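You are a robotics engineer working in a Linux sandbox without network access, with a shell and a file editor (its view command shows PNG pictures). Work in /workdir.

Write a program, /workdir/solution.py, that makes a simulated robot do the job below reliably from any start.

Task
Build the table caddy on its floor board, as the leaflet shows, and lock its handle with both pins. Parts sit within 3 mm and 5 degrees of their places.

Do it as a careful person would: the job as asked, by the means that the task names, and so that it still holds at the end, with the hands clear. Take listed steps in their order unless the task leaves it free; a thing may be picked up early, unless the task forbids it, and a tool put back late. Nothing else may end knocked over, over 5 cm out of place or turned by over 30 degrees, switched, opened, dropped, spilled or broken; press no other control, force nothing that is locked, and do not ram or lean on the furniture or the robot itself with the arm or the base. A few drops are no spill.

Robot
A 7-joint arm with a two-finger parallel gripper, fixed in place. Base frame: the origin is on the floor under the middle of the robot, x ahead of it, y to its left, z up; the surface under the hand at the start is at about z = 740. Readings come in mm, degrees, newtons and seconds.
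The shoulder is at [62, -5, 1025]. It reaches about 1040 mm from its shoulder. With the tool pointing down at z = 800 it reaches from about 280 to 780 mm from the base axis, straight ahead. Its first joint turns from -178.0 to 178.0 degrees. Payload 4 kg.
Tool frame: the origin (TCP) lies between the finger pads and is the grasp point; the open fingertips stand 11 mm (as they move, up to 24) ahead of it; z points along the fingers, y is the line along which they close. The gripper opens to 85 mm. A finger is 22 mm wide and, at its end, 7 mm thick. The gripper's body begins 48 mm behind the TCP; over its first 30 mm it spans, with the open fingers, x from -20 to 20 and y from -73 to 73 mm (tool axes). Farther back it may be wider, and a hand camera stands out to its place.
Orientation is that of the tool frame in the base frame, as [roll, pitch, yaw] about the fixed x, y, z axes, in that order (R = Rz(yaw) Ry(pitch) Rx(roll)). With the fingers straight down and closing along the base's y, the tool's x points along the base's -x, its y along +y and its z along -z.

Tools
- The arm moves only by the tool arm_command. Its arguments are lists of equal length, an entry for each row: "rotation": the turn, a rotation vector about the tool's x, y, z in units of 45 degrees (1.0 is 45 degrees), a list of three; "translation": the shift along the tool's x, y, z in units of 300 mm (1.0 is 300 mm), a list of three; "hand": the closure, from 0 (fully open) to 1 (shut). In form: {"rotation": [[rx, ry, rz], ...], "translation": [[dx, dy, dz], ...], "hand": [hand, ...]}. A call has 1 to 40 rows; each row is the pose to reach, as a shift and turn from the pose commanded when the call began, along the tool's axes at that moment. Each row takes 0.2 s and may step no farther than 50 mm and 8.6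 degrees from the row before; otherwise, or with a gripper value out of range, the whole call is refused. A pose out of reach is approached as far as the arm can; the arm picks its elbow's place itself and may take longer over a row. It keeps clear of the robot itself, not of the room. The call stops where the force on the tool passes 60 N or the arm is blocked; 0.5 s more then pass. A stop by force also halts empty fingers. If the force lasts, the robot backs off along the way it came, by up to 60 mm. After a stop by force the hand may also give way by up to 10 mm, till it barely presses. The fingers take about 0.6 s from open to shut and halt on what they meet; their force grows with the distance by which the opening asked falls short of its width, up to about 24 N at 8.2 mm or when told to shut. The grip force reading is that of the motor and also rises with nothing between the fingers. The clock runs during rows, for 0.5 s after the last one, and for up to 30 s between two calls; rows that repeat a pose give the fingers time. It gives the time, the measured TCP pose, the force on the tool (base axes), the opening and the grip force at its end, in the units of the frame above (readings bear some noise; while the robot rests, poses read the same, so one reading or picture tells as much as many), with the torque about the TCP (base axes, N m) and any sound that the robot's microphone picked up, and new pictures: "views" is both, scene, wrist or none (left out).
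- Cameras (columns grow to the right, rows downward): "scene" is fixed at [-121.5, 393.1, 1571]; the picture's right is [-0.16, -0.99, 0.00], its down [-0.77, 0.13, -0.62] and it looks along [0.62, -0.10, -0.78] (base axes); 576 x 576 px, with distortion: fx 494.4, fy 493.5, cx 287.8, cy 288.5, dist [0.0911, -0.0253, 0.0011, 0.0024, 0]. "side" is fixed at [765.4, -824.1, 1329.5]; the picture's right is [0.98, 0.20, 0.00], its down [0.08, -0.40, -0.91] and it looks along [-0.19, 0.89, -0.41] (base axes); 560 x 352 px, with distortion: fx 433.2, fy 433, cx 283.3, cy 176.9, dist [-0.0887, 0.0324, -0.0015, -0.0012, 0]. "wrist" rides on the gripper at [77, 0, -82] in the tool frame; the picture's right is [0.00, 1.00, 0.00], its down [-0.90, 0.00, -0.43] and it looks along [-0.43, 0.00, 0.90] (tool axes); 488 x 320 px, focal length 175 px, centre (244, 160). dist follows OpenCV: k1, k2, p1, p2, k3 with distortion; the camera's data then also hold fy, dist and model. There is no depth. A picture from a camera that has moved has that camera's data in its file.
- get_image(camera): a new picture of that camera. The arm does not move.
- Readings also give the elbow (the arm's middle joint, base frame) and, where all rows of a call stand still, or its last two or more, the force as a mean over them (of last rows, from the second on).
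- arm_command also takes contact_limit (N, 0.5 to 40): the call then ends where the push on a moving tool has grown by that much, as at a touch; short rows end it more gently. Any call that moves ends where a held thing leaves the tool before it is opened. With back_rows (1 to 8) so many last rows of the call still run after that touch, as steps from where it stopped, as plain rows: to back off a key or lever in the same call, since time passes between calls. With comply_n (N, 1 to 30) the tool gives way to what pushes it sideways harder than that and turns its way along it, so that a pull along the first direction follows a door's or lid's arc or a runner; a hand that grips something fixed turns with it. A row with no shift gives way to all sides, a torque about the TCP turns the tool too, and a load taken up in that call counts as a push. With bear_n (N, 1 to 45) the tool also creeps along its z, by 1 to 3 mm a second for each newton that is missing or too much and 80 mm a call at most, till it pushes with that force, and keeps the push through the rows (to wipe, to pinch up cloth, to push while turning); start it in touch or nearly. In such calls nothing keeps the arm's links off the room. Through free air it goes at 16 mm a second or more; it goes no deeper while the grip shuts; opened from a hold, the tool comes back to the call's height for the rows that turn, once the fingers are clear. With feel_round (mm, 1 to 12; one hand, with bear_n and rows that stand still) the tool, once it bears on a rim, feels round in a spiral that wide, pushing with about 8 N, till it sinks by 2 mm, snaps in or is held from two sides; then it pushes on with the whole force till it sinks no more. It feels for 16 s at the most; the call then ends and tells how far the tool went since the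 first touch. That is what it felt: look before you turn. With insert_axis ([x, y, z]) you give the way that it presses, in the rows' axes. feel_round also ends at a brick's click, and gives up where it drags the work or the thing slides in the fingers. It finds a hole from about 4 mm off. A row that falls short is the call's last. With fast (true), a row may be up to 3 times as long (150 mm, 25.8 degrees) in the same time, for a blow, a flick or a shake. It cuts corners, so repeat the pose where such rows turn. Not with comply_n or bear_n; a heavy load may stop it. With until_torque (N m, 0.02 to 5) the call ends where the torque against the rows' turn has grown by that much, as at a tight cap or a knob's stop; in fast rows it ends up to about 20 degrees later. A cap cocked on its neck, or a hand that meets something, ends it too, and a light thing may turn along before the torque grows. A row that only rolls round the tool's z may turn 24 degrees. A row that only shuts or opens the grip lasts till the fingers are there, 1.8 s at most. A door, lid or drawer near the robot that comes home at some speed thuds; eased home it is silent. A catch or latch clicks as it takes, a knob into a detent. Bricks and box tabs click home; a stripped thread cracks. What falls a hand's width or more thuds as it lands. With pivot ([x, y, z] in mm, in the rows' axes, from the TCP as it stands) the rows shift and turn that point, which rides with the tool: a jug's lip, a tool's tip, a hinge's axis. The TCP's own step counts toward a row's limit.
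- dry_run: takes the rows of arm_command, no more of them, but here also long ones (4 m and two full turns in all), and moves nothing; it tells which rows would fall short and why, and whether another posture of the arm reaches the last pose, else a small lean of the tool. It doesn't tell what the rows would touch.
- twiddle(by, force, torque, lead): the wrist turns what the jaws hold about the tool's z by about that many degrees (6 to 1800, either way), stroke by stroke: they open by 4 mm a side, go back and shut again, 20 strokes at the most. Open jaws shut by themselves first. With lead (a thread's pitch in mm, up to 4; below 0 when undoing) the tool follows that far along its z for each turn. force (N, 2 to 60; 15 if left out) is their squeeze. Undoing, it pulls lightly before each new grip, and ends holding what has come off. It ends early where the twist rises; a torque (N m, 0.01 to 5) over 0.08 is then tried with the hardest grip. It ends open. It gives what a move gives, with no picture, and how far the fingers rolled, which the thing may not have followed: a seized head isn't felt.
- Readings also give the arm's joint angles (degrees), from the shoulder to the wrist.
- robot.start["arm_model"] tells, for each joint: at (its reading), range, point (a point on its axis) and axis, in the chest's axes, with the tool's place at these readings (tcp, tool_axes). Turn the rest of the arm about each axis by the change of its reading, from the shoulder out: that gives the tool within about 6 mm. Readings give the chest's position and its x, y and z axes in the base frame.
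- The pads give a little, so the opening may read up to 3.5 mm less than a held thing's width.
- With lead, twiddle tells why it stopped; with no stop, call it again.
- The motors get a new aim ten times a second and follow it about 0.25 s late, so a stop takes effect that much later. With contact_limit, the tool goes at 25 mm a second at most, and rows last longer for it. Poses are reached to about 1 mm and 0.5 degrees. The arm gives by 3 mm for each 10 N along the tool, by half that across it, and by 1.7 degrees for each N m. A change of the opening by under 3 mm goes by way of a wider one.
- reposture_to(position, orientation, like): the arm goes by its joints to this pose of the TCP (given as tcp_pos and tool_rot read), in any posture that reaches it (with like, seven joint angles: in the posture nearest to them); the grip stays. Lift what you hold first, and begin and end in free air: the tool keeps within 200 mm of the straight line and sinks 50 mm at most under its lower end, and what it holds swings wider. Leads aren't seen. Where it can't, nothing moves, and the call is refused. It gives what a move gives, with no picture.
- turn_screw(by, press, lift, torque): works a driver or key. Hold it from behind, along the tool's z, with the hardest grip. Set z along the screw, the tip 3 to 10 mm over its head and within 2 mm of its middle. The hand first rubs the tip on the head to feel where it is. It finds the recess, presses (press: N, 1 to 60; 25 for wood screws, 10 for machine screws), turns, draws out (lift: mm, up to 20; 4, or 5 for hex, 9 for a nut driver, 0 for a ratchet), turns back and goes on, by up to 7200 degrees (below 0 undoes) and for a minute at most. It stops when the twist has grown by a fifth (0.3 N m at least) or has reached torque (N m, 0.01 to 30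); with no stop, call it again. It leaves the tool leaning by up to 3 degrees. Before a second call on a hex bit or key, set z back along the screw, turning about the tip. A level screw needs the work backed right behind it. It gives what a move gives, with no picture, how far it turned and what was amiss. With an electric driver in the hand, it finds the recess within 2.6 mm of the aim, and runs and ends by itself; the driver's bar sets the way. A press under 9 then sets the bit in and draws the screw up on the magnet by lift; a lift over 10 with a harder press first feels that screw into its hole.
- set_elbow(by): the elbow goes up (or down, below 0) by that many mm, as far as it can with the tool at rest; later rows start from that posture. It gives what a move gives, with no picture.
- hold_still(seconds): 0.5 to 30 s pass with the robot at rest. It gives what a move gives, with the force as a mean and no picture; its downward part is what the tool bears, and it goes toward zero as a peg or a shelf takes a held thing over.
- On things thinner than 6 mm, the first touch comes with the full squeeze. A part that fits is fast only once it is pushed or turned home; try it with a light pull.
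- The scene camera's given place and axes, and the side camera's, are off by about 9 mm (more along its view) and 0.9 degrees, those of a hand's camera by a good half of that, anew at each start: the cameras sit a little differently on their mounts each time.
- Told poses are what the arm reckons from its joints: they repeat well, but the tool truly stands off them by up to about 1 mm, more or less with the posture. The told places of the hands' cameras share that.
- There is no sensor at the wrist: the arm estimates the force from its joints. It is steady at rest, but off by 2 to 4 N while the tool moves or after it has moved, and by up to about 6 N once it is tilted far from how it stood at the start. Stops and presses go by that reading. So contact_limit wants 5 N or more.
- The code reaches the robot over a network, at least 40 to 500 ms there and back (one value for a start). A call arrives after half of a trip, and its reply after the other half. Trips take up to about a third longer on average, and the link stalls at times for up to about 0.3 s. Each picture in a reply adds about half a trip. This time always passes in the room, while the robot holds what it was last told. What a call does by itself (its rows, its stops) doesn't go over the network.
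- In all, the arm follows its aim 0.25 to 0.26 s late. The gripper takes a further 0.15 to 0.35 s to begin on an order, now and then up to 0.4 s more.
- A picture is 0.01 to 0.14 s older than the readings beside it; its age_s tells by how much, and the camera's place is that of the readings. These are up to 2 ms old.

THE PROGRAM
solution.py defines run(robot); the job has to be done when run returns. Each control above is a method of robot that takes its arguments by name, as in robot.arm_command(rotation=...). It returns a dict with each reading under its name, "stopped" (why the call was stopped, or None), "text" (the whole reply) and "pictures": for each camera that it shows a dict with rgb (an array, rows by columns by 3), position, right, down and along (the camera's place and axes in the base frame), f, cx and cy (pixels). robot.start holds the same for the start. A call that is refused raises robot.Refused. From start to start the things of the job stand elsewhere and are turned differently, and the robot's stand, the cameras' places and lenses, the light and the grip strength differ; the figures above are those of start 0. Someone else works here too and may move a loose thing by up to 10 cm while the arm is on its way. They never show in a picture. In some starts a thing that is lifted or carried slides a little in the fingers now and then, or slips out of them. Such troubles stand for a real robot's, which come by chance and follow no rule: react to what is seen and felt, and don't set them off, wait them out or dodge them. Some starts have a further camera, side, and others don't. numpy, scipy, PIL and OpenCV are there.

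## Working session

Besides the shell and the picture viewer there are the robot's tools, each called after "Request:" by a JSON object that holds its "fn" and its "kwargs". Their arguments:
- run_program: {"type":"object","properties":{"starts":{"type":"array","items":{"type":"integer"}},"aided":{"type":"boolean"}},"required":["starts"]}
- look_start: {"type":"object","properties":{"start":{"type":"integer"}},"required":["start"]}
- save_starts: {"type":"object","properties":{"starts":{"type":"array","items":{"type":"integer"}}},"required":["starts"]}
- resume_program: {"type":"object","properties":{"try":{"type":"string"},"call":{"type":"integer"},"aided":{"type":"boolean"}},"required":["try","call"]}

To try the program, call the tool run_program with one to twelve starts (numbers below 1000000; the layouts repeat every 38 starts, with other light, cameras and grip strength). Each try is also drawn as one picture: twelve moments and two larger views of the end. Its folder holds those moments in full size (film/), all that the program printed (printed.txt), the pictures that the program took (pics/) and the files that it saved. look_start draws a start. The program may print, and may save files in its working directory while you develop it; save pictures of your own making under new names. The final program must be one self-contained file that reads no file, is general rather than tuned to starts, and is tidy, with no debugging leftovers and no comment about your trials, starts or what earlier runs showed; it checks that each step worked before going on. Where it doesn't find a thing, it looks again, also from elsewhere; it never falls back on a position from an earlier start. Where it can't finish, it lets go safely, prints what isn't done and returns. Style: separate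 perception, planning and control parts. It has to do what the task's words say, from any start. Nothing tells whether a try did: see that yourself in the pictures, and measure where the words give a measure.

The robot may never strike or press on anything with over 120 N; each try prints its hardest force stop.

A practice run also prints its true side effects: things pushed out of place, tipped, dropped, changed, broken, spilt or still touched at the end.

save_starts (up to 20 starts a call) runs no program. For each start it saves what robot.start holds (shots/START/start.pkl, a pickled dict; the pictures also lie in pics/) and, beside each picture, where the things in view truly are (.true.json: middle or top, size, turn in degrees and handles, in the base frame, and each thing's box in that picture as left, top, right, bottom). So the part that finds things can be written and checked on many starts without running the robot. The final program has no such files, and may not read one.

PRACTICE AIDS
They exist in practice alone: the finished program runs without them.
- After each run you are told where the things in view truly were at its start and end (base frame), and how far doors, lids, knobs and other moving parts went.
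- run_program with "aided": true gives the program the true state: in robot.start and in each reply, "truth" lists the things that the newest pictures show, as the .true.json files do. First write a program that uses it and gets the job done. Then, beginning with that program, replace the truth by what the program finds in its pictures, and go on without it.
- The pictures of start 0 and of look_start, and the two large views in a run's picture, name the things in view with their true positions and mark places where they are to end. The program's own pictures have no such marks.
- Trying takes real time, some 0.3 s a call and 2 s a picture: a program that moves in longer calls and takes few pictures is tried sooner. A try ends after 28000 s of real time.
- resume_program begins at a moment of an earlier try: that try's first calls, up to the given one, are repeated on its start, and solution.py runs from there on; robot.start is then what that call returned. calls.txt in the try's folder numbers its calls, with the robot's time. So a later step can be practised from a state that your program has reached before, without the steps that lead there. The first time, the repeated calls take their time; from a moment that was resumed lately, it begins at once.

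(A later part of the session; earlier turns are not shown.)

```bash
cd /workdir && cat src/a_models.py src/b_fit.py
```

```text
"""Builds the table caddy: end boards, side rails, divider, handle bar and two pins.

Sections: geometry, models of the parts and of the hand, perception, planning, control, the job.
Lengths are in mm and angles in degrees; a pose is a 4 x 4 matrix in the robot's base frame.
"""
import collections
import contextlib
import functools
import itertools

import cv2
import numpy as np
from scipy.spatial import cKDTree
from scipy.spatial.transform import Rotation

# ======================================================================================
# Geometry
# ======================================================================================

X, Y, Z = np.eye(3)


def turn(vector):
    """Rotation matrix of a rotation vector in degrees."""
    return Rotation.from_rotvec(np.asarray(vector, float), degrees=True).as_matrix()


def turn_vector(matrix):
    return Rotation.from_matrix(matrix).as_rotvec(degrees=True)


def pose(position=(0, 0, 0), rotation=None):
    result = np.eye(4)
    result[:3, 3] = position
    if rotation is not None:
        result[:3, :3] = rotation
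    return result


def flat(x, y, z, yaw=0.0):
    return pose((x, y, z), turn(Z * yaw))


def inverse(frame):
    return pose(-frame[:3, :3].T @ frame[:3, 3], frame[:3, :3].T)


def apply(frame, points):
    return np.asarray(points, float) @ frame[:3, :3].T + frame[:3, 3]


def shifted(frame, offset):
    return pose(frame[:3, 3] + offset, frame[:3, :3])


def unit(vector):
    return vector / np.maximum(np.linalg.norm(vector, axis=-1, keepdims=True), 1e-9)


def bearing(vector):
    return np.degrees(np.arctan2(vector[1], vector[0]))


def wrap(angle):
    return (angle + 180.0) % 360.0 - 180.0


def gap(first, second):
    """Distance and angle between two poses."""
    return (np.linalg.norm(first[:3, 3] - second[:3, 3]),
            np.linalg.norm(turn_vector(first[:3, :3].T @ second[:3, :3])))


def in_pad_plane(change):
    """What is left of a change of pose, in the tool's axes, once flat pads have closed on the thing."""
    return pose(change[:3, 3] * (1, 0, 1), turn(turn_vector(change[:3, :3]) * Y))


class Boxes:
    """A set of oriented boxes, for lines of sight and for clearances."""

    def __init__(self, centre, half, axes):
        self.centre = np.reshape(centre, (-1, 3)).astype(float)
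        self.half = np.reshape(half, (-1, 3)).astype(float)
        self.axes = np.reshape(axes, (-1, 3, 3)).astype(float)

    @staticmethod
    def span(x, y, z):
        limits = np.sort(np.array([x, y, z], float))
        return Boxes(limits.mean(1), (limits[:, 1] - limits[:, 0]) / 2, np.eye(3))

    @staticmethod
    def beam(start, end, side, half_side, half_other, overhang=0.0):
        """A box from one point to another, with one of its cross axes along `side`."""
        start, end = np.asarray(start, float), np.asarray(end, float)
        along = unit(end - start)
        other = unit(np.cross(along, side))
        axes = np.column_stack([np.cross(other, along), other, along])
        return Boxes((start + end) / 2, (half_side, half_other, np.linalg.norm(end - start) / 2 + overhang), axes)

    @staticmethod
    def join(sets):
        sets = list(sets)
        if not sets:
            return Boxes([], [], [])
        return Boxes(*(np.concatenate([getattr(s, name) for s in sets]) for name in ("centre", "half", "axes")))

    def subset(self, chosen):
        return Boxes(self.centre[chosen], self.half[chosen], self.axes[chosen])

    def moved(self, frame):
        return Boxes(apply(frame, self.centre), self.half, frame[:3, :3] @ self.axes)

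    def grown(self, margin):
        return Boxes(self.centre, self.half + margin, self.axes)

    def corners(self):
        signs = np.array(list(itertools.product((-1, 1), repeat=3)))
        return (self.centre[:, None] + np.einsum("bij,bkj->bki", self.axes, signs * self.half[:, None])).reshape(-1, 3)

    def distance_to(self, points):
        """Signed distance of each point to the nearest box (negative inside)."""
        excess = np.abs(np.einsum("pbi,bij->pbj", points[:, None] - self.centre, self.axes)) - self.half
        return (np.linalg.norm(np.maximum(excess, 0), axis=2) + np.minimum(excess.max(2), 0)).min(1)

    def hide(self, eye, points):
        """For each point, whether a box lies between it and the eye."""
        hidden = np.zeros(len(points), bool)
        rays = points - eye
        length = np.linalg.norm(rays, axis=1)
        offset = self.centre - eye
        along = offset @ (rays / length[:, None]).T
        radius = np.linalg.norm(self.half, axis=1)[:, None]
        near = ((offset ** 2).sum(1)[:, None] - along ** 2 < radius ** 2) & (along - radius < length)
        box, ray = np.nonzero(near)
        origin = np.einsum("bi,bij->bj", -offset, self.axes)[box]
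        step = np.einsum("ni,nij->nj", rays[ray], self.axes[box])
        step[np.abs(step) < 1e-9] = 1e-9
        first, second = (-self.half[box] - origin) / step, (self.half[box] - origin) / step
        enter, leave = np.minimum(first, second).max(1), np.maximum(first, second).min(1)
        hidden[ray[(enter < leave) & (enter < 1 - 0.5 / length[ray]) & (leave > 0)]] = True
        return hidden

    def clearance(self, other, enough=40.0):
        """A lower bound of the distance between two sets (separating axes), capped at `enough`."""
        offset = other.centre - self.centre[:, None]
        reach = np.linalg.norm(self.half, axis=1)[:, None] + np.linalg.norm(other.half, axis=1)
        i, j = np.nonzero(np.linalg.norm(offset, axis=2) - reach < enough)
        if len(i) == 0:
            return enough
        a, b = self.axes[i].transpose(0, 2, 1), other.axes[j].transpose(0, 2, 1)
        crossed = np.cross(a[:, :, None], b[:, None]).reshape(-1, 9, 3)
        size = np.linalg.norm(crossed, axis=2, keepdims=True)
        axes = np.concatenate([a, b, np.where(size > 0.05, crossed / np.maximum(size, 0.05), a[:, :1])], axis=1)
        apart = (np.abs(axes @ offset[i, j][..., None]) - np.abs(axes @ self.axes[i]) @ self.half[i][..., None]
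                 - np.abs(axes @ other.axes[j]) @ other.half[j][..., None])
        return min(enough, apart.max(1).min())


# ======================================================================================
# Models
# ======================================================================================

TABLE_Z = 740.0
TABLE = Boxes.span((-2000, 2000), (-2000, 2000), (TABLE_Z - 50, TABLE_Z))
SLOT_X = 95.0          # end boards from the middle of the floor
RAIL_Y = 42.0          # side rails from the middle of the floor
RAIL_Z = 42.0          # middle of rails and divider above the floor
HOLE_Z = 145.0         # the handle's axis above the floor
END_TOP = 171.0
TENON = 15.4
PIN_X = 106.0          # pin holes from the middle of the handle bar
PIN_SHANK = 24.0
PIN_HEAD = 32.0
LEAFLET_LEAN = 28.5
LEAFLET_HEIGHT = 301.0


class Shape:
    """A rigid thing: its edges (two ends, two face normals), its solid boxes and its wood."""

    def __init__(self, wood, edges, boxes, twins=()):
        self.wood = wood
        self.edges = np.array(edges, float).reshape(-1, 4, 3)
        self.boxes = Boxes.join(boxes)
        self.twins = [np.eye(4)] + [pose(rotation=turn(axis * 180)) for axis in twins]
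        self.corners = self.boxes.corners()
        self.low, self.high = self.corners.min(0), self.corners.max(0)
        self.middle = (self.low + self.high) / 2
        self.long_axis = np.eye(3)[np.argmax(self.high - self.low)]


def prism_edges(outline, half, frame=np.eye(4)):
    """Edges of an x-z outline (anticlockwise; clockwise for a hole) drawn out along y."""
    points = np.array([(x, 0.0, z) for x, z in outline])
    following = np.roll(points, -1, axis=0)
    normals = unit(np.cross(Y, following - points))
    edges = []
    for i, (a, b, normal) in enumerate(zip(points, following, normals)):
        edges += [(a + side * half * Y, b + side * half * Y, normal, side * Y) for side in (-1, 1)]
        if normal @ normals[i - 1] < 0.9:
            edges.append((a - half * Y, a + half * Y, normal, normals[i - 1]))
    return [(*apply(frame, edge[:2]), *(np.array(edge[2:]) @ frame[:3, :3].T)) for edge in edges]


def post_edges(rings, frame=np.eye(4)):
    """Edges of a stack of rectangles (half x, half y, z), lowest first."""
    signs = np.array([(1, -1), (1, 1), (-1, 1), (-1, -1)])
    points = np.array([[(sx * hx, sy * hy, z) for sx, sy in signs] for hx, hy, z in rings], float)
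    sides = unit(np.cross(np.roll(points, -1, axis=1)[:-1] - points[:-1], points[1:] - points[:-1]))
    faces = np.concatenate([np.tile(-Z, (1, 4, 1)), sides, np.tile(Z, (1, 4, 1))])
    edges = []
    for level, i in itertools.product(range(len(rings)), range(4)):
        edges.append((points[level, i], points[level, (i + 1) % 4], faces[level, i], faces[level + 1, i]))
        if level:
            edges.append((points[level - 1, i], points[level, i], faces[level, i], faces[level, i - 1]))
    return [(*apply(frame, edge[:2]), *(np.array(edge[2:]) @ frame[:3, :3].T)) for edge in edges]


def mirrored(right_half):
    return list(right_half) + [(-x, z) for x, z in reversed(right_half)]


def opening(x, z, half_x, half_z):
    return [(x - half_x, z - half_z), (x - half_x, z + half_z), (x + half_x, z + half_z), (x + half_x, z - half_z)]


def both_sides(x, y, z):
    return [Boxes.span(np.multiply(x, side), y, z) for side in (-1, 1)]


def floor_shape():
    """Origin in the middle of the top face; x is the long way."""
    lying = pose((0, 0, -8), turn(X * 90))
    edges = prism_edges(mirrored([(120, -56), (120, 56)]), 8, lying)
    for side in (-1, 1):
        rim = prism_edges(opening(side * SLOT_X, 0, 6.3, 20.3), 8, lying)
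        edges += [edge for edge in rim if min(edge[0][2], edge[1][2]) > -1]
    z = (-16, 0)
    boxes = [Boxes.span((-88.7, 88.7), (-56, 56), z), Boxes.span((-120, 120), (20.3, 56), z),
             Boxes.span((-120, 120), (-56, -20.3), z), *both_sides((101.3, 120), (-56, 56), z)]
    return Shape("orange", edges, boxes, [Z])


def end_board_shape():
    """Origin in the middle of the shoulder line above the tenon; y is the thickness."""
    outline = mirrored([(20, -TENON), (20, 0), (56, 0), (56, 60), (47.4, 60), (46.35, 59), (46.35, 42), (37.65, 42),
                        (37.65, 59), (36.6, 60), (33, 60), (20, 115), (20, 158), (17, 166), (10, END_TOP)])
    edges = [edge for edge in prism_edges(outline, 6) if max(edge[0][2], edge[1][2]) > -0.1
             and min(edge[0][2], edge[1][2]) > -0.1]
    edges += post_edges([(19, 4.5, -TENON), (20, 6, 1.8 - TENON), (20, 6, 0)])[:-8]
    edges += [(np.array([sx * 20, sy * 6, 1.8 - TENON]), np.array([sx * 20, sy * 6, 0]), sx * X, sy * Y)
              for sx in (-1, 1) for sy in (-1, 1)]
    edges += prism_edges(opening(0, HOLE_Z, 8.5, 8.5), 6)
    y = (-6, 6)
    boxes = [Boxes.span((-20, 20), y, (1.8 - TENON, HOLE_Z - 8.5)), Boxes.span((-19, 19), (-4.5, 4.5), (-TENON, 0)),
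             Boxes.span((-56, 56), y, (0, 42)), Boxes.span((-37.6, 37.6), y, (42, 59.6)),
             Boxes.span((-16.5, 16.5), y, (HOLE_Z + 8.5, 166)), Boxes.span((-10, 10), y, (166, END_TOP)),
             *both_sides((46.4, 56), y, (42, 59.8)), *both_sides((8.5, 20), y, (HOLE_Z - 8.5, 158.5))]
    boxes += [Boxes.beam((side * 26.2, 0, 58.4), (side * 13.2, 0, 113.4), Y, 6, 7) for side in (-1, 1)]
    return Shape("orange", edges, boxes, [Z])


def slat_shape(half_length, notch_x, notch_half, top_notch):
    """A side rail or the divider. Origin in its middle; y is the thickness; the two notches face down."""
    inner, outer = notch_x - notch_half, notch_x + notch_half
    half = [(inner - 1.2, -18), (inner, -16.8), (inner, 0), (outer, 0), (outer, -16.8), (outer + 1.2, -18),
            (half_length, -18), (half_length, 14), (half_length - 4, 18)]
    if top_notch:
        half += [(top_notch + 1.2, 18), (top_notch, 16.8), (top_notch, 0)]
    y = (-4, 4)
    boxes = [Boxes.span((-inner, inner), y, (-18, 0)), *both_sides((outer, half_length), y, (-18, 14)),
             *both_sides((top_notch + 0.6 if top_notch else 0, half_length - 3.8), y, (0, 18))]
    return Shape("pale", prism_edges(mirrored(half), 4), boxes, [Z])


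def bar_shape():
    """Origin in its middle; x is the long way and the pin holes run along z."""
    edges = post_edges([(5.3, 5.3, -124.9), (8, 8, -120), (8, 8, 120), (5.3, 5.3, 124.9)], pose(rotation=turn(Y * 90)))
    for side in (-1, 1):
        rim = prism_edges(opening(side * PIN_X, 0, 3.3, 3.3), 8, pose(rotation=turn(X * 90)))
        edges += [edge for edge in rim if abs(edge[0][2] - edge[1][2]) < 1]
    boxes = [Boxes.span((-120, 120), (-8, 8), (-8, 8)), Boxes.span((-124.9, 124.9), (-5.3, 5.3), (-5.3, 5.3))]
    return Shape("yellow", edges, boxes, [X, Y, Z])


def pin_shape():
    """Origin under the head; y is the thickness. Its edges are rounded, so it looks a little smaller than it is."""
    tip, taper = 0.3 - PIN_SHANK, 4 - PIN_SHANK
    edges = post_edges([(7.5, 3.5, 0.5), (7.5, 3.5, PIN_HEAD - 0.5)])
    edges += [edge for edge in post_edges([(1.4, 1.4, tip), (2.65, 2.65, taper), (2.65, 2.65, 0)])
              if min(edge[0][2], edge[1][2]) < -1]
    boxes = [Boxes.span((-7.5, 7.5), (-3.5, 3.5), (0.5, PIN_HEAD - 0.5)),
             Boxes.span((-2.65, 2.65), (-2.65, 2.65), (taper, 0.5)), Boxes.span((-1.4, 1.4), (-1.4, 1.4), (tip, 0))]
    return Shape("dark", edges, boxes, [Z])


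def parts_board_shape(holders, pockets=()):
    """Origin in the middle of the board's top.

    Holders are blocks (x, y, half x, half y, height); `pockets` has the half sizes of the first ones' hollows.
    """
    edges = post_edges([(105, 135, -9), (105, 135, 0)])
    boxes = [Boxes.span((-105, 105), (-135, 135), (-9, 0))]
    for (x, y, half_x, half_y, height), pocket in itertools.zip_longest(holders, pockets):
        edges += post_edges([(half_x, half_y, 0), (half_x, half_y, height)], pose((x, y, 0)))[4:]
        walls = [Boxes.span((-half_x, half_x), (-half_y, half_y), (0, height))]
        if pocket:
            walls = both_sides((pocket[0], half_x), (-half_y, half_y), (0, height))
            walls += [Boxes.span((-half_x, half_x), (side * pocket[1], side * half_y), (0, height)) for side in (-1, 1)]
        boxes.append(Boxes.join(walls).moved(pose((x, y, 0))))
    return Shape("board", edges, boxes)


def leaflet_shape():
    """Origin in the middle of the sheet's lower edge; the sheet leans back toward +y."""
    leaning = pose(rotation=turn(X * -LEAFLET_LEAN))
    edges = post_edges([(210, 0.5, 0), (210, 0.5, LEAFLET_HEIGHT)], leaning)
    edges = [edge for edge in edges if min(apply(inverse(leaning), edge[:2])[:, 1]) < 0]
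    return Shape("paper", edges, [Boxes.span((-210, 210), (-0.5, 0.5), (0, LEAFLET_HEIGHT)).moved(leaning)])


FLOOR = floor_shape()
END_BOARD = end_board_shape()
RAIL = slat_shape(116, SLOT_X, 6.35, 4.35)
DIVIDER = slat_shape(56, RAIL_Y, 4.35, 0)
BAR = bar_shape()
PIN = pin_shape()
LEAFLET = leaflet_shape()
< truncated lines 330-398 >
...s((0, 0, -150), (36, 36, 50), turn(Z * yaw)), Boxes((0, 0, -280), (43, 43, 80), turn(Z * yaw))]
    for side in (-1, 1):
        joint, heel = (0, side * (inner + 7), tip - 43), (0, side * (inner + 25), tip - 50)
        knuckle = (0, side * (56 + 22 * share - 15 * share ** 2), -65 - 23 * share)
        boxes += [Boxes.beam((0, side * 12.7, -76), joint, X, 18, 6, 4), Boxes.beam(joint, heel, X, 14, 6, 3),
                  Boxes.beam(heel, knuckle, X, 14, 6.5, 6), Boxes.beam((0, side * 31, -84), knuckle, X, 8, 9)]
    return Boxes.join(boxes)


def hand_boxes(width):
    return Boxes.join([finger_boxes(width), palm_boxes(width)])


# ======================================================================================
# Perception
# ======================================================================================

class Body:
    """A thing in the room. Its pose is kept relative to the thing that it sits in, if any."""

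    def __init__(self, name, shape, local=None, parent=None):
        self.name, self.shape, self.parent = name, shape, parent
        self.local = np.eye(4) if local is None else local
        self.anchor = self.local        # where it was set down; its play in a socket is reckoned from there

    @property
    def pose(self):
        return self.parent.pose @ self.local if self.parent else self.local

    def put(self, frame, parent=None):
        self.parent = parent
        self.local = self.anchor = inverse(parent.pose) @ frame if parent else frame

    def boxes(self):
        return self.shape.boxes.moved(self.pose)

    def middle(self):
        return apply(self.pose, self.shape.middle)

    def lineage(self):
        return [self] + (self.parent.lineage() if self.parent else [])


class View:
    """A picture with its camera. `mount` is a Body whose pose corrects the camera's told place."""

    def __init__(self, name, picture, mount, robot_boxes):
        self.name, self.mount, self.robot_boxes = name, mount, robot_boxes
        self.rgb = np.asarray(picture["rgb"])
        self.image = self.rgb.astype(np.float32)
        axes = np.column_stack([picture["right"], picture["down"], picture["along"]])
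        self.told = pose(picture["position"], Rotation.from_matrix(axes).as_matrix())
        self.focal = np.array([picture["f"], picture.get("fy") or picture["f"]], float)
        self.centre = np.array([picture["cx"], picture["cy"]], float) - 0.5    # told from the first pixel's corner
        self.distortion = np.array(picture["dist"], float) if picture.get("dist") is not None else np.zeros(5)
        self.size = np.array(self.rgb.shape[1::-1])
        self.slack = Body("slack", None)

    @property
    def pose(self):
        return self.told @ self.mount.local @ self.slack.local

    def project(self, points):
        """Pixel places (far outside for what is behind or beside the camera) and camera coordinates."""
        local = apply(inverse(self.pose), points)
        plane = local[..., :2] / np.maximum(local[..., 2:], 1.0)
        x, y = plane[..., 0], plane[..., 1]
        k1, k2, p1, p2, k3 = self.distortion
        r2 = x * x + y * y
        scale = 1 + r2 * (k1 + r2 * (k2 + r2 * k3))
        bent = np.stack([x * scale + 2 * p1 * x * y + p2 * (r2 + 2 * x * x),
                         y * scale + p1 * (r2 + 2 * y * y) + 2 * p2 * x * y], axis=-1)
        outside = (local[..., 2] < 15) | (r2 > 1.4 * np.sum((self.size / 2 / self.focal) ** 2))
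        return np.where(outside[..., None], -1e4, bent * self.focal + self.centre), local

    def shows(self, pixels, margin=3):
        return np.all((pixels >= margin) & (pixels <= self.size - 1 - margin), axis=-1)

    def sees(self, points, solids):
        """Which points lie in the picture with nothing in front of them."""
        seen = self.shows(self.project(points)[0])
        seen[seen] = ~Boxes.join([solids, self.robot_boxes]).hide(self.pose[:3, 3], points[seen])
        return seen


def lookup(image, pixels):
    """Bilinear values of an image at an (n, m, 2) array of pixel places."""
    pixels = pixels.astype(np.float32)
    blocks = [cv2.remap(image, pixels[i:i + 30000], None, cv2.INTER_LINEAR, borderMode=cv2.BORDER_REPLICATE)
              for i in range(0, len(pixels), 30000)]
    return np.concatenate(blocks)


class EdgeSamples:
    """Points on the edges of some bodies that a view should show."""

    def __init__(self, view, bodies, solids, spacing=3.0):
        self.view, self.bodies = view, bodies
        eye = view.pose[:3, 3]
        columns = []
        for index, body in enumerate(bodies):
            edges = body.shape.edges
            local_eye = apply(inverse(body.pose), eye)
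            middles = edges[:, :2].mean(1)
            facing = np.einsum("eki,ei->ek", edges[:, 2:], unit(local_eye - middles))
            along = edges[:, 1] - edges[:, 0]
            sight = middles - local_eye
            pixels = view.focal[0] * np.linalg.norm(np.cross(along, unit(sight)), axis=1) / np.linalg.norm(sight, axis=1)
            counts = np.where((facing.max(1) > 0) & (pixels > 2.5), np.clip(pixels / spacing, 1, 70), 0).astype(int)
            edge = np.repeat(np.arange(len(edges)), counts)
            rank = np.arange(len(edge)) - np.repeat(np.cumsum(counts) - counts, counts)
            inset = np.minimum(0.8 / pixels[edge], 0.3)
            share = inset + (1 - 2 * inset) * (rank + 0.5) / counts[edge]
            points = edges[edge, 0] + share[:, None] * along[edge]
            lifted = apply(body.pose, points + 0.15 * unit(edges[edge, 2] + edges[edge, 3]))
            keep = view.sees(lifted, solids) if len(edge) else np.zeros(0, bool)
            columns.append((np.full(keep.sum(), index), edge[keep] + 1000 * index, points[keep],
                            unit(along[edge[keep]]), facing[edge[keep]].min(1) < 0.03))
        self.owner, self.edge, self.points, self.directions, self.outline = (np.concatenate(c) for c in zip(*columns))
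        self.count = len(self.owner)
        if self.count:
            self.place()
            crowding = self.nearest_parallel()
            self.blur = np.minimum(crowding, 3.5 - crowding).clip(0)
            _, edge, members = np.unique(self.edge, return_inverse=True, return_counts=True)
            self.shared_variance = members[edge] * (0.12 + 0.45 * self.blur) ** 2    # one edge's samples err alike

    def place(self):
        frames = np.array([body.pose for body in self.bodies])[self.owner]
        self.world = np.einsum("nij,nj->ni", frames[:, :3, :3], self.points) + frames[:, :3, 3]
        self.pixels, self.local = self.view.project(self.world)
        ahead = self.view.project(self.world + 0.2 * np.einsum("nij,nj->ni", frames[:, :3, :3], self.directions))[0]
        self.tangent = unit(ahead - self.pixels)
        self.normal = self.tangent[:, ::-1] * (-1, 1)

    def nearest_parallel(self):
        """Pixels from each sample to the next edge beside it; close edges blur into one."""
        pairs = cKDTree(self.pixels).query_pairs(5.0, output_type="ndarray")
        i, j = np.concatenate([pairs, pairs[:, ::-1]]).T
        offset = self.pixels[j] - self.pixels[i]
        beside = ((self.edge[i] != self.edge[j]) & (np.abs(np.sum(self.tangent[i] * self.tangent[j], axis=1)) > 0.9)
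                  & (np.abs(np.sum(offset * self.tangent[i], axis=1)) < 2.2))
        distance = np.full(self.count, 9.0)
        np.minimum.at(distance, i[beside], np.abs(np.sum(offset * self.normal[i], axis=1))[beside])
        return distance

    def profile(self, reach):
        """Places along each sample's normal, half a pixel apart, with the picture's slope and contrast there."""
        self.place()
        steps = np.arange(-np.ceil(reach) - 2, np.ceil(reach) + 2.01, 0.5)
        line = self.pixels[:, None] + steps[:, None] * self.normal[:, None]
        colours = sum(lookup(self.view.image, line + shift * self.tangent[:, None]) for shift in (-1, 0, 1)) / 3
        slope = np.linalg.norm(colours[:, 3:] - colours[:, :-3], axis=2)
        level = (colours[:, 1:-2].mean(2) + colours[:, 2:-1].mean(2)) / 2
        return (steps[3:] + steps[:-3]) / 2, slope, slope / (level + 40)

    def measure(self, reach):
        """Offset along the normal to the likeliest edge in the picture, and that edge's contrast."""
        places, slope, contrast = self.profile(reach)
        places, middle, contrast = places[1:-1], slope[:, 1:-1], contrast[:, 1:-1]
        peak = (middle >= slope[:, :-2]) & (middle > slope[:, 2:]) & (np.abs(places) <= reach + 0.25)
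        merit = np.where(peak, np.minimum(contrast, 0.35) * np.exp(-0.8 * (places / reach) ** 2), 0)
        best, rows = merit.argmax(1), np.arange(self.count)
        left, top, right = (slope[rows, best + k] for k in range(3))
        offset = places[best] + 0.25 * (right - left) / np.maximum(2 * top - left - right, 1e-6)
        return offset, np.where(merit[rows, best] > 0, contrast[rows, best], 0.0)

    def jacobian(self, unknowns):
        """Pixels along each sample's normal for each mm and degree that the unknown bodies and cameras move."""
        x, y, z = self.local.T
        scaled = self.normal * self.view.focal / z[:, None]
        pull = np.column_stack([scaled, -(scaled[:, 0] * x + scaled[:, 1] * y) / z]) @ self.view.pose[:3, :3].T
        movers = [(mover, mover.pose, 1, self.owner == i) for i, body in enumerate(self.bodies) for mover in body.lineage()]
        movers += [(mover, self.view.pose, -1, slice(None)) for mover in (self.view.mount, self.view.slack)]
        rows = np.zeros((self.count, len(unknowns), 6))
        for mover, frame, sign, which in movers:
            if mover in unknowns:
                moment = np.cross(self.world[which] - frame[:3, 3], pull[which]) * np.radians(1)
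                rows[which, unknowns.index(mover)] = sign * np.hstack([pull[which] @ frame[:3, :3], moment @ frame[:3, :3]])
        return rows.reshape(self.count, -1)


def spread(shift, angle):
    """Standard deviations of a pose along and about its own three axes."""
    return np.concatenate([np.broadcast_to(shift, 3), np.broadcast_to(angle, 3)]).astype(float)


def solids_of(bodies):
    return Boxes.join(body.boxes() for body in bodies).grown(-0.05)


def visible_edges(views, bodies, everything):
    solids = solids_of(everything)
    return [samples for samples in (EdgeSamples(view, bodies, solids) for view in views) if samples.count]


def move_by(unknowns, step):
    for body, change in zip(unknowns, step.reshape(-1, 6)):
        body.local = body.local @ pose(change[:3], turn(change[3:]))


def search_edges(views, tracked, everything, freedom):
    """Tries thousands of moves of the bodies in `freedom` (Body: spread) and makes the one that hits most edges."""
    unknowns, deviation = list(freedom), np.concatenate(list(freedom.values()))
    samples = visible_edges(views, tracked, everything)
    if not samples:
        return
    random, reach = np.random.default_rng(0), 40
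    rows = np.concatenate([s.jacobian(unknowns) for s in samples]) * deviation
    strength = np.concatenate([np.minimum(s.profile(reach)[2] / 0.2, 1) * (0.5 + 0.5 * s.outline[:, None]) for s in samples])
    chosen = random.permutation(np.nonzero(np.linalg.norm(rows, axis=1) > 0.5)[0])[:500]
    if len(chosen) < 6:
        return
    rows, strength = rows[chosen], strength[chosen].astype(np.float32)
    trials = np.vstack([np.zeros(len(deviation)), 1.3 * random.normal(size=(4000, len(deviation)))])
    for pixels in (5.0, 3.0, 2.0, 1.2, 0.7, 0.4):
        blurred = cv2.GaussianBlur(strength, (41, 1), max(pixels, 1.0))
        columns = np.clip(np.round(2 * trials @ rows.T + strength.shape[1] // 2).astype(int), 0, strength.shape[1] - 1)
        merit = blurred[np.arange(len(rows)), columns].mean(1) - 0.003 * np.sum(trials ** 2, axis=1)
        best = trials[np.argsort(-merit)[:40]]
        shape = np.linalg.inv(rows.T @ rows / len(rows) / (0.6 * pixels) ** 2 + 6 * np.eye(len(deviation)))
        noise = random.normal(size=(1600, len(deviation))) @ np.linalg.cholesky(shape).T
        trials = np.vstack([best, np.repeat(best, 40, axis=0) + noise])
    move_by(unknowns, best[0] * deviation)


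def fit_edges(views, tracked, everything, freedom, search=False, reaches=(3, 2, 1.3)):
    """Moves the bodies and cameras in `freedom` (Body: spread) till the tracked edges lie on those in the pictures.

    Returns the remaining standard deviations of each of them.
    """
    unknowns = list(freedom)
    prior = [body.local.copy() for body in unknowns]
    stiffness = np.concatenate(list(freedom.values())) ** -2.0
    normal_matrix = np.diag(stiffness)
    if search:
        search_edges(views, tracked, everything, freedom)
    for reach in reaches:
        samples = visible_edges(views, tracked, everything)
        for _ in range(2 if samples else 0):
            offsets, contrast = np.concatenate([s.measure(reach) for s in samples], axis=1)
            rows = np.concatenate([s.jacobian(unknowns) for s in samples])
            variance = (0.15 + 0.02 / np.maximum(contrast, 1e-3)) ** 2 + np.concatenate([s.shared_variance for s in samples])
            changes = [inverse(start) @ body.local for start, body in zip(prior, unknowns)]
            drift = np.concatenate([np.r_[c[:3, 3], turn_vector(c[:3, :3])] for c in changes])
            step = np.zeros(len(stiffness))
            for width in (1.0, 0.5, 0.3, 0.3):
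                weights = (contrast > 0.04) / variance / (1 + ((offsets - rows @ step) / (width * reach)) ** 2) ** 2
                normal_matrix = rows.T @ (rows * weights[:, None]) + np.diag(stiffness)
                step = np.linalg.solve(normal_matrix, rows.T @ (weights * offsets) - stiffness * drift)
            move_by(unknowns, step)
    return dict(zip(unknowns, np.sqrt(np.diag(np.linalg.inv(normal_matrix))).reshape(-1, 6)))


def edge_mask(view, bodies):
    """1 where an edge of these bodies runs through the picture, else 0."""
    mask = np.zeros(view.rgb.shape[:2], np.float32)
    for samples in visible_edges([view], bodies, bodies) if bodies else []:
        strokes = samples.pixels[:, None] + np.array([[-1.5], [1.5]]) * samples.tangent[:, None]
        cv2.polylines(mask, np.round(strokes).astype(np.int32), False, 1)
    return cv2.GaussianBlur(mask, (3, 3), 0)


def edge_support(views, bodies, everything, masks=None):
    """The share of these bodies' outlines that the pictures confirm, and how many points were tried.

    `masks` gives, for each view, the edges that other things account for; these prove nothing.
    """
    found = tried = 0
    for samples in visible_edges(views, bodies, everything):
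        offset, contrast = samples.measure(1.5)
        telling = samples.outline & (lookup(masks[samples.view], samples.pixels[None])[0] < 0.3 if masks else True)
        found += np.sum((np.clip(contrast / 0.08, 0, 1) * (np.abs(offset) < 0.8 + 0.5 * samples.blur))[telling])
        tried += np.sum(telling)
    return found / max(tried, 1), tried
```

```bash
cd /workdir && sed -n 320,400p src/a_models.py && cat src/c_find.py
```

```text
    return Shape("paper", edges, [Boxes.span((-210, 210), (-0.5, 0.5), (0, LEAFLET_HEIGHT)).moved(leaning)])


FLOOR = floor_shape()
END_BOARD = end_board_shape()
RAIL = slat_shape(116, SLOT_X, 6.35, 4.35)
DIVIDER = slat_shape(56, RAIL_Y, 4.35, 0)
BAR = bar_shape()
PIN = pin_shape()
LEAFLET = leaflet_shape()

# In the leaflet's frame: the table top, and the wall shelf over it with whatever stands beyond the table's two ends.
TABLE_TOP = Boxes.span((-600, 600), (-400, 250), (-1, 1))
SURROUNDINGS = Boxes.join([Boxes.span((-900, 900), (-150, 300), (678, 850)), *both_sides((680, 900), (-900, 300), (0, 850))])

END_KIT = parts_board_shape([(-60, 45, 18.9, 33, 17.9), (5, 45, 18.9, 33, 17.9), (70, -60, 11.7, 11.7, 26),
                             (70, 20, 11.7, 11.7, 26), (-30, -93.8, 20, 4, 12), (-30, -76.2, 20, 4, 12)],
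                            [(6.9, 21), (6.9, 21), (3.7, 3.7), (3.7, 3.7)])
RAIL_KIT = parts_board_shape([(x + side * 8.8, y, 4, 12, 12) for x in (15, 73) for y in (-60, 60) for side in (-1, 1)])
KITS = {"end kit": END_KIT, "rail kit": RAIL_KIT}

# Each part: its shape, the board that it is delivered on and its place there.
PARTS = {
    "end board 1": (END_BOARD, "end kit", flat(5, 45, 17.9, 90)),
    "end board 2": (END_BOARD, "end kit", flat(-60, 45, 17.9, 90)),
    "side rail 1": (RAIL, "rail kit", flat(15, 0, 18, 90)),
    "side rail 2": (RAIL, "rail kit", flat(73, 0, 18, 90)),
    "divider": (DIVIDER, "end kit", flat(-30, -85, 18, 0)),
    "pin 1": (PIN, "end kit", flat(70, -60, 26, 90)),
    "pin 2": (PIN, "end kit", flat(70, 20, 26, 90)),
}

HOLDER_DEPTH = {END_BOARD: TENON, RAIL: 12.0, DIVIDER: 12.0, PIN: PIN_SHANK}

# Slots in which a slat can stand on end: the board, the slot's foot, its depth and how far the slat may lean in it.
STANDS = [*(("end kit", flat(x, 45, 0, 90), 18.0, 13) for x in (-60, 5)), ("end kit", flat(-30, -85, 0), 12.0, 5),
          *(("rail kit", flat(x, y, 0, 90), 12.0, 5) for x in (15, 73) for y in (-60, 60))]
STAND_DEPTH = max(stand[2] for stand in STANDS)

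# Where the leaflet puts the parts: the pins in the handle bar's frame, the others in the floor board's.
SEATS = {
    END_BOARD: [flat(x, 0, 0, 90) for x in (-SLOT_X, SLOT_X)],
    RAIL: [flat(0, y, RAIL_Z) for y in (-RAIL_Y, RAIL_Y)],
    DIVIDER: [flat(0, 0, RAIL_Z, 90)],
    BAR: [flat(0, 0, HOLE_Z)],
    PIN: [flat(x, 0, 8, 90) for x in (-PIN_X, PIN_X)],
}
SEAT_DEPTH = {END_BOARD: TENON, RAIL: 36.0, DIVIDER: 36.0, PIN: PIN_SHANK}

FULL_OPENING = 85.0
HAND_CAMERA = np.array([77.0, 0.0, -82.0])


def fingertip(width):
    """How far the fingertips stand ahead of the TCP at this opening."""
    return np.sqrt(57.15 ** 2 - (width / 2 - 5.7) ** 2) - 32.9


@functools.lru_cache(64)
def finger_boxes(width):
    """The two pads with their backs, in the tool frame."""
    tip, inner = fingertip(width), width / 2
    boxes = []
    for side in (-1, 1):
        y = side * np.array([inner, inner + 6.5])
        boxes += [Boxes.span((-11, 11), y, (tip - 37.5, tip - 2.5)), Boxes.span((-8.5, 8.5), y, (tip - 3, tip)),
                  Boxes.span((-7.5, 7.5), side * np.array([inner + 6.5, inner + 13.5]), (tip - 45, tip - 6))]
    return Boxes.join(boxes)


@functools.lru_cache(64)
def palm_boxes(width):
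    """The finger links, the gripper's body, its cameras and the wrist, in the tool frame."""
    tip, inner, share = fingertip(width), width / 2, width / FULL_OPENING
    boxes = [Boxes.span((-20, 20), (-24, 24), (-70, -48.5)), Boxes.span((-20, 20), (-43, 43), (-102, -64)),
             Boxes.span((-56, -34), (-18, 18), (-122, -83)), Boxes.span((35, 82), (-46, 46), (-170, -136)),
             Boxes((84, 0, -97), (13, 14, 13), turn(Y * -25.4)), Boxes.beam((35, 0, -122), (72, 0, -107), Y, 8, 5)]
    for yaw in (0, 45):
        boxes += [Boxes((0, 0, -150), (36, 36, 50), turn(Z * yaw)), Boxes((0, 0, -280), (43, 43, 80), turn(Z * yaw))]
    for side in (-1, 1):
        joint, heel = (0, side * (inner + 7), tip - 43), (0, side * (inner + 25), tip - 50)
LOOK_ALIKES = {"orange": ["orange", "paper", "dark"], "dark": ["dark", "paper"], "pale": ["pale", "yellow", "paper"],
               "yellow": ["pale", "yellow", "paper"]}


def colour_features(view):
    """Warmth (red over blue), brightness and redness (red over what the warmth accounts for) of each pixel, in logs."""
    red, green, blue = np.log(cv2.GaussianBlur(view.image, (0, 0), 0.7) + 4).transpose(2, 0, 1)
    return red - blue, (red + green + blue) / 3, cv2.GaussianBlur(red - 1.92 * green + 0.92 * blue, (0, 0), 0.8)


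def usual_colour(view):
    """The colour features of the table, which fills most of the middle of a distant picture."""
    rows, columns = (slice(n // 5, n - n // 5) for n in view.rgb.shape[:2])
    return tuple(np.median(feature[rows, columns]) for feature in colour_features(view))


@functools.lru_cache(32)
def wood_likeness(view, wood, usual):
    """For each pixel, from 0 to about 1, how much it looks like this wood."""
    warmth, brightness, redness = (feature - level for feature, level in zip(colour_features(view), usual))
    if wood == "orange":
        return np.clip((warmth - 0.15) / 0.35, 0, 1)
    if wood == "dark":
        return np.clip((redness - 0.02) / 0.09, 0, 1.5) * np.clip((0.2 - brightness) / 0.4, 0, 1)
    if wood == "paper":
        return np.clip((0.03 - warmth) / 0.15, 0, 1) * np.clip((brightness + 0.3) / 0.4, 0, 1)
    if wood == "lit":       # the top faces of the pale and the yellow parts
        return np.clip((brightness + 0.3) / 0.5, 0, 2.5) * np.clip((0.55 - warmth) / 0.2, 0, 1)
    yellowness = (-0.008 - cv2.GaussianBlur(redness, (0, 0), 1.0)) / 0.04
    return np.clip(yellowness + np.clip(brightness / 1.2, 0, 0.5), 0, 1) * np.clip((0.62 - warmth) / 0.15, 0, 1)


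def uncovered(view, boxes):
    """1 where none of the boxes shows in the picture, else 0."""
    mask = np.ones(view.rgb.shape[:2], np.float32)
    for corners in view.project(boxes.corners())[0].reshape(-1, 8, 2):
        corners = corners[corners[:, 0] > -5e3]
        if len(corners) > 2:
            cv2.fillConvexPoly(mask, cv2.convexHull(np.round(corners).astype(np.int32)), 0)
    return mask


def probes(shape, frame, count=60):
    """Points on the most telling face of a shape, and points just around that face."""
    axes = frame[:3, :3] @ shape.boxes.axes[0]
    corners = shape.corners @ shape.boxes.axes[0]
    low, high = corners.min(0), corners.max(0)
    normal = np.argmax((1 if shape.wood in ("orange", "paper") else np.abs(axes[2])) / (high - low))
    border = np.clip(0.08 * np.median(high - low), 6, 16)
    ranges = [np.arange(a - border + 1, b + border, max(2.0, border / 3)) for a, b in zip(low, high)]
    ranges[normal] = [high[normal] if axes[2, normal] > 0 else low[normal]]
    grid = np.stack(np.meshgrid(*ranges), axis=-1).reshape(-1, 3)
    distance = shape.boxes.distance_to(grid @ shape.boxes.axes[0].T)
    points = grid @ axes.T + frame[:3, 3]
    random = np.random.default_rng(0)
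    return [random.permutation(points[chosen])[:count] for chosen in (distance < 0.5, distance > border / 2)]


def propose(views, usual, members, seed, centre, radius, covers, count, headings=(0, 360)):
    """The likeliest poses of a rigid group, found by its colours.

    `members` lists (shape, pose in the group); `seed` is the group's pose at x = y = 0 before it is turned about
    the vertical within `headings`; `covers` are boxes whose pixels say nothing. Returns (score, pose), best first.
    """
    cell, level_step = 4.0, 4.0
    points, weights, woods = [], [], []
    for shape, local in members:
        for sign, group in zip((1, -1), probes(shape, seed @ local, 120 // len(members))):
            points += list(group)
            weights += [sign / len(group) / len(members)] * len(group)
            woods += ["lit" if shape.wood in ("pale", "yellow") else shape.wood] * len(group)
    points = np.array(points)
    extent = np.linalg.norm(points[:, :2], axis=1).max()
    pad, size = int(extent / cell) + 2, 2 * int(radius / cell) + 1
    ticks = cell * (np.arange(size + 2 * pad) - pad - size // 2)
    ground = np.stack(np.meshgrid(centre[0] + ticks, centre[1] + ticks, indexing="ij"), axis=-1)
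    if np.ptp(points[:, 2]) > 60:
        level_step = 12.0
    keys = [(wood, level_step * round(z / level_step)) for wood, z in zip(woods, points[:, 2])]
    masks = [uncovered(view, Boxes.join([covers, view.robot_boxes])) for view in views]
    pictures = {wood: [np.dstack([wood_likeness(view, wood, usual[view.name]) * mask, mask])
                       for view, mask in zip(views, masks)] for wood in set(woods)}
    plans = {}
    for wood, z in set(keys):
        total = np.zeros(ground.shape, np.float32)
        for view, picture in zip(views, pictures[wood]):
            pixels = view.project(np.dstack([ground, np.full(ground.shape[:2], z)]))[0].astype(np.float32)
            total += cv2.remap(picture, pixels, None, cv2.INTER_LINEAR)
        plans[wood, z] = (total[..., 0] + 0.04) / (total[..., 1] + 0.1)
    yaws = np.arange(*headings, 360 / np.clip(extent, 24, 120))
    scores = np.zeros((len(yaws), size, size), np.float32)
    for score, yaw in zip(scores, yaws):
        cells = np.round(points @ turn(Z * yaw).T / cell).astype(int) + pad
        for (i, j, _), key, weight in zip(cells, keys, weights):
            score += np.float32(weight) * plans[key][i:i + size, j:j + size]
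    found = []
    for _ in range(count):
        k, i, j = np.unravel_index(scores.argmax(), scores.shape)
        found.append((scores[k, i, j], flat(*ground[i + pad, j + pad], 0, yaws[k]) @ seed))
        scores[np.abs(wrap(yaws - yaws[k])) < 20, max(i - 5, 0):i + 6, max(j - 5, 0):j + 6] = -1
    return found


def render(view, things):
    """The depth of the table and the known things at each pixel, and which wood shows there."""
    pixels = np.dstack(np.meshgrid(*map(np.arange, view.size))).astype(np.float32)
    matrix = np.vstack([np.column_stack([np.diag(view.focal), view.centre]), Z])
    plane = cv2.undistortPoints(pixels.reshape(-1, 1, 2), matrix, view.distortion).reshape(pixels.shape)
    rays, eye = plane @ view.pose[:3, :2].T + view.pose[:3, 2], view.pose[:3, 3]
    depth = (TABLE_Z - eye[2]) / np.minimum(rays[..., 2], -0.01)
    woods = np.full(depth.shape, "table", "U6")
    for thing in things:
        boxes = thing.boxes()
        outlines = view.project(boxes.corners())[0].reshape(-1, 8, 2)
        for centre, half, axes, outline in zip(boxes.centre, boxes.half, boxes.axes, outlines):
            if outline.min() < -5e3 < outline.max():
                outline = np.array([(0, 0), view.size])
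            (left, top), (right, bottom) = np.clip([outline.min(0) - 2, outline.max(0) + 3], 0, view.size).astype(int)
            window = np.s_[top:bottom, left:right]
            limits = (np.array([-half, half]) - (eye - centre) @ axes)[:, None, None] / (rays[window] @ axes + 1e-12)
            enter, leave = limits.min(0).max(2), limits.max(0).min(2)
            hit = (0 < enter) & (enter < leave) & (enter < depth[window])
            depth[window][hit], woods[window][hit] = enter[hit], thing.shape.wood
    return depth, woods


class Votes:
    """Where a picture shows a wood that the known things do not account for (1), or shows that it is not there (-1)."""

    def __init__(self, view, things, wood, usual):
        self.view, (self.depth, woods) = view, render(view, things)
        clear = uncovered(view, view.robot_boxes)
        corners = Boxes.join(thing.boxes() for thing in things).corners() * (1, 1, 0) + TABLE_Z * Z
        among = view.project(np.random.default_rng(0).choice(corners, (2, 1500)).mean(0))[0]
        columns, rows = among[view.shows(among)].astype(int).T
        table = (woods[rows, columns] == "table") & (clear[rows, columns] > 0)
        if table.sum() > 30:
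            usual = tuple(np.median(feature[rows[table], columns[table]]) for feature in colour_features(view))
        alike = cv2.dilate(np.isin(woods, LOOK_ALIKES[wood]).astype(np.uint8), np.ones((4, 4)))
        likeness, smooth = wood_likeness(view, wood, usual), cv2.GaussianBlur(view.image, (0, 0), 0.8)
        slope = np.hypot(*(np.linalg.norm(np.gradient(smooth, axis=axis), axis=2) for axis in (0, 1)))
        strange = cv2.dilate(likeness, np.ones((3, 3))) * (cv2.dilate(edge_mask(view, things), np.ones((3, 3))) < 0.2)
        edges = np.clip(slope / (smooth.mean(2) + 40) / 0.05 - 0.5, 0, 1) * np.minimum(strange, 1) * clear
        edges[woods == "paper"] = 0      # the leaflet's drawings
        self.edges = cv2.GaussianBlur(cv2.dilate(edges, np.ones((2, 2))), (0, 0), 1.2)
        self.faces = np.minimum(2 * likeness - 1, 1 - alike) * clear

    def at(self, points, votes):
        """The votes for these points; 0 for those that the picture does not show."""
        pixels, local = self.view.project(points)
        columns, rows = np.moveaxis(np.clip(np.round(pixels), 0, self.view.size - 1).astype(int), -1, 0)
        return votes[rows, columns] * (self.view.shows(pixels, 0) & (local[..., 2] < self.depth[rows, columns] + 5))


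class Evidence:
    """What the colours in some pictures say of a lost part."""

    def __init__(self, views, things, shape, usual):
        self.shape, names = shape, [view.name for view in views]
        self.voters = [Votes(view, things, shape.wood, usual[view.name]) for view in views]
        self.weights = [1.0 if name == "wrist" else 1 / names.count(name) for name in names]

    def hull(self, points):
        """For each point, how clearly several pictures show the part's wood there."""
        votes = np.array([weight * voter.at(points, np.minimum(voter.faces + voter.edges, 1))
                          for voter, weight in zip(self.voters, self.weights)])
        return np.maximum(votes.sum(0) + np.minimum(votes, 0).sum(0) - 1.05, 0)

    def covered(self, middles, rotations):
        """For each pose, how much of that wood the part covers, less what else it covers; about 1 at best."""
        points, facing, rim = (vectors @ rotations.transpose(0, 2, 1) for vectors in skin_of(self.shape))
        points, rim = points + middles[:, None], rim + middles[:, None]
        total = 0
        for voter, weight in zip(self.voters, self.weights):
            shown = np.maximum(np.einsum("nki,ni->nk", facing, unit(voter.view.pose[:3, 3] - middles)), 0)
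            total += weight * (4 * np.mean(shown * voter.at(points, voter.faces), axis=1) + voter.at(rim, voter.edges).mean(1))
        return total / sum(self.weights) - 0.03 * np.maximum(TABLE_Z - 3 - points[..., 2].min(1), 0)


@functools.cache
def skin_of(shape, count=140):
    """Points spread evenly over a shape's surface, their normals, and points along its edges; all from its middle."""
    random, boxes = np.random.default_rng(0), shape.boxes
    areas = boxes.half.prod(1, keepdims=True) / boxes.half
    box, axis = np.divmod(random.choice(areas.size, 4000, p=areas.ravel() / areas.sum()), 3)
    normals = np.eye(3)[axis] * random.choice((-1, 1), (4000, 1))
    local = np.where(normals, normals, random.uniform(-1, 1, (4000, 3))) * boxes.half[box]
    points, normals = (np.einsum("nij,nj->ni", boxes.axes[box], vectors) for vectors in (local, normals))
    points += boxes.centre[box]
    outer = boxes.distance_to(points + normals) > 0.7
    points, normals, chosen = points[outer], normals[outer], [0]
    distance = np.full(len(points), np.inf)
    while len(chosen) < count:
        last = chosen[-1]
        distance = np.minimum(distance, np.linalg.norm(points - points[last], axis=1) + 40 * (normals @ normals[last] < -0.5))
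        chosen.append(distance.argmax())
    lengths = np.linalg.norm(shape.edges[:, 1] - shape.edges[:, 0], axis=1)
    edge, share = np.divmod(np.interp(np.linspace(0, lengths.sum(), count // 2, False), np.cumsum([0, *lengths]), range(len(lengths) + 1)), 1)
    ends = shape.edges[edge.astype(int)]
    return points[chosen] - shape.middle, normals[chosen], ends[:, 0] + share[:, None] * (ends[:, 1] - ends[:, 0]) - shape.middle


def search_poses(evidence, centre, radius, count):
    """The poses, however tilted, in which a lost part covers most of the wood that is unaccounted for.

    They start out along lines between points that several pictures vote for.
    """
    random, shape = np.random.default_rng(0), evidence.shape
    skin, length = skin_of(shape)[0], np.max(shape.high - shape.low)
    cell = max(3.0, radius / 55)
    ticks = np.arange(-radius, radius + 1, cell)
    grid = np.stack(np.meshgrid(centre[0] + ticks, centre[1] + ticks, TABLE_Z + np.arange(3, 200, cell)), axis=-1).reshape(-1, 3)
    chances = evidence.hull(grid) ** 2
    if np.count_nonzero(chances) < 3:
        return []
    hull = grid[random.choice(len(grid), 500, p=chances / chances.sum())] + random.uniform(-cell, cell, (500, 3)) / 2
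    pairs = cKDTree(hull).query_pairs(0.9 * length, output_type="ndarray")
    apart = np.linalg.norm(hull[pairs[:, 0]] - hull[pairs[:, 1]], axis=1)
    chances = np.minimum(apart, length / 2) / np.bincount(pairs.ravel())[pairs].sum(1)
    first, second = hull[random.permuted(pairs[random.choice(len(pairs), 6000, p=chances / chances.sum())], axis=1).T]
    along = unit(second - first)
    across = unit(np.cross(along, random.normal(size=along.shape)))
    rotations = np.roll(np.stack([along, across, np.cross(along, across)], axis=-1), shape.long_axis.argmax(), axis=-1)
    spare = length - np.linalg.norm(second - first, axis=1, keepdims=True)
    middles = (first + second) / 2 + along * spare * random.uniform(-0.5, 0.5, spare.shape)
    scores = evidence.covered(middles, rotations)
    for keep, size in ((120, 0.05), (90, 0.04), (70, 0.03), (50, 0.02), (40, 0.014), (30, 0.01), (30, 0.007), (count, 0)):
        ranks, chosen = scores.copy(), []
        marks = (middles[:, None] + skin[:8] @ rotations.transpose(0, 2, 1)).reshape(len(ranks), -1)
        while len(chosen) < keep:       # the best, but not all at one place
            chosen.append(ranks.argmax())
            ranks -= 1.2 / keep * (np.linalg.norm(middles - middles[chosen[-1]], axis=1) < length / 2)
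            ranks[np.linalg.norm(marks - marks[chosen[-1]], axis=1) < 0.2 * length] = -np.inf
        middles, rotations, scores = middles[chosen], rotations[chosen], scores[chosen]
        if size:
            steps = random.normal(size=(2, len(chosen), 24, 3)) * random.uniform(0.3, 1.3, (2, len(chosen), 24, 1)) * size
            steps[:, :, 0] = 0
            turns = Rotation.from_rotvec((steps[1] * (2.5 + 8 * shape.long_axis)).reshape(-1, 3)).as_matrix()
            middles = (middles[:, None] + steps[0] * length).reshape(-1, 3)
            rotations = np.repeat(rotations, 24, axis=0) @ turns
            scores = evidence.covered(middles, rotations)
    return [pose(middle, rotation) @ pose(-shape.middle) for middle, rotation in zip(middles, rotations)]
```

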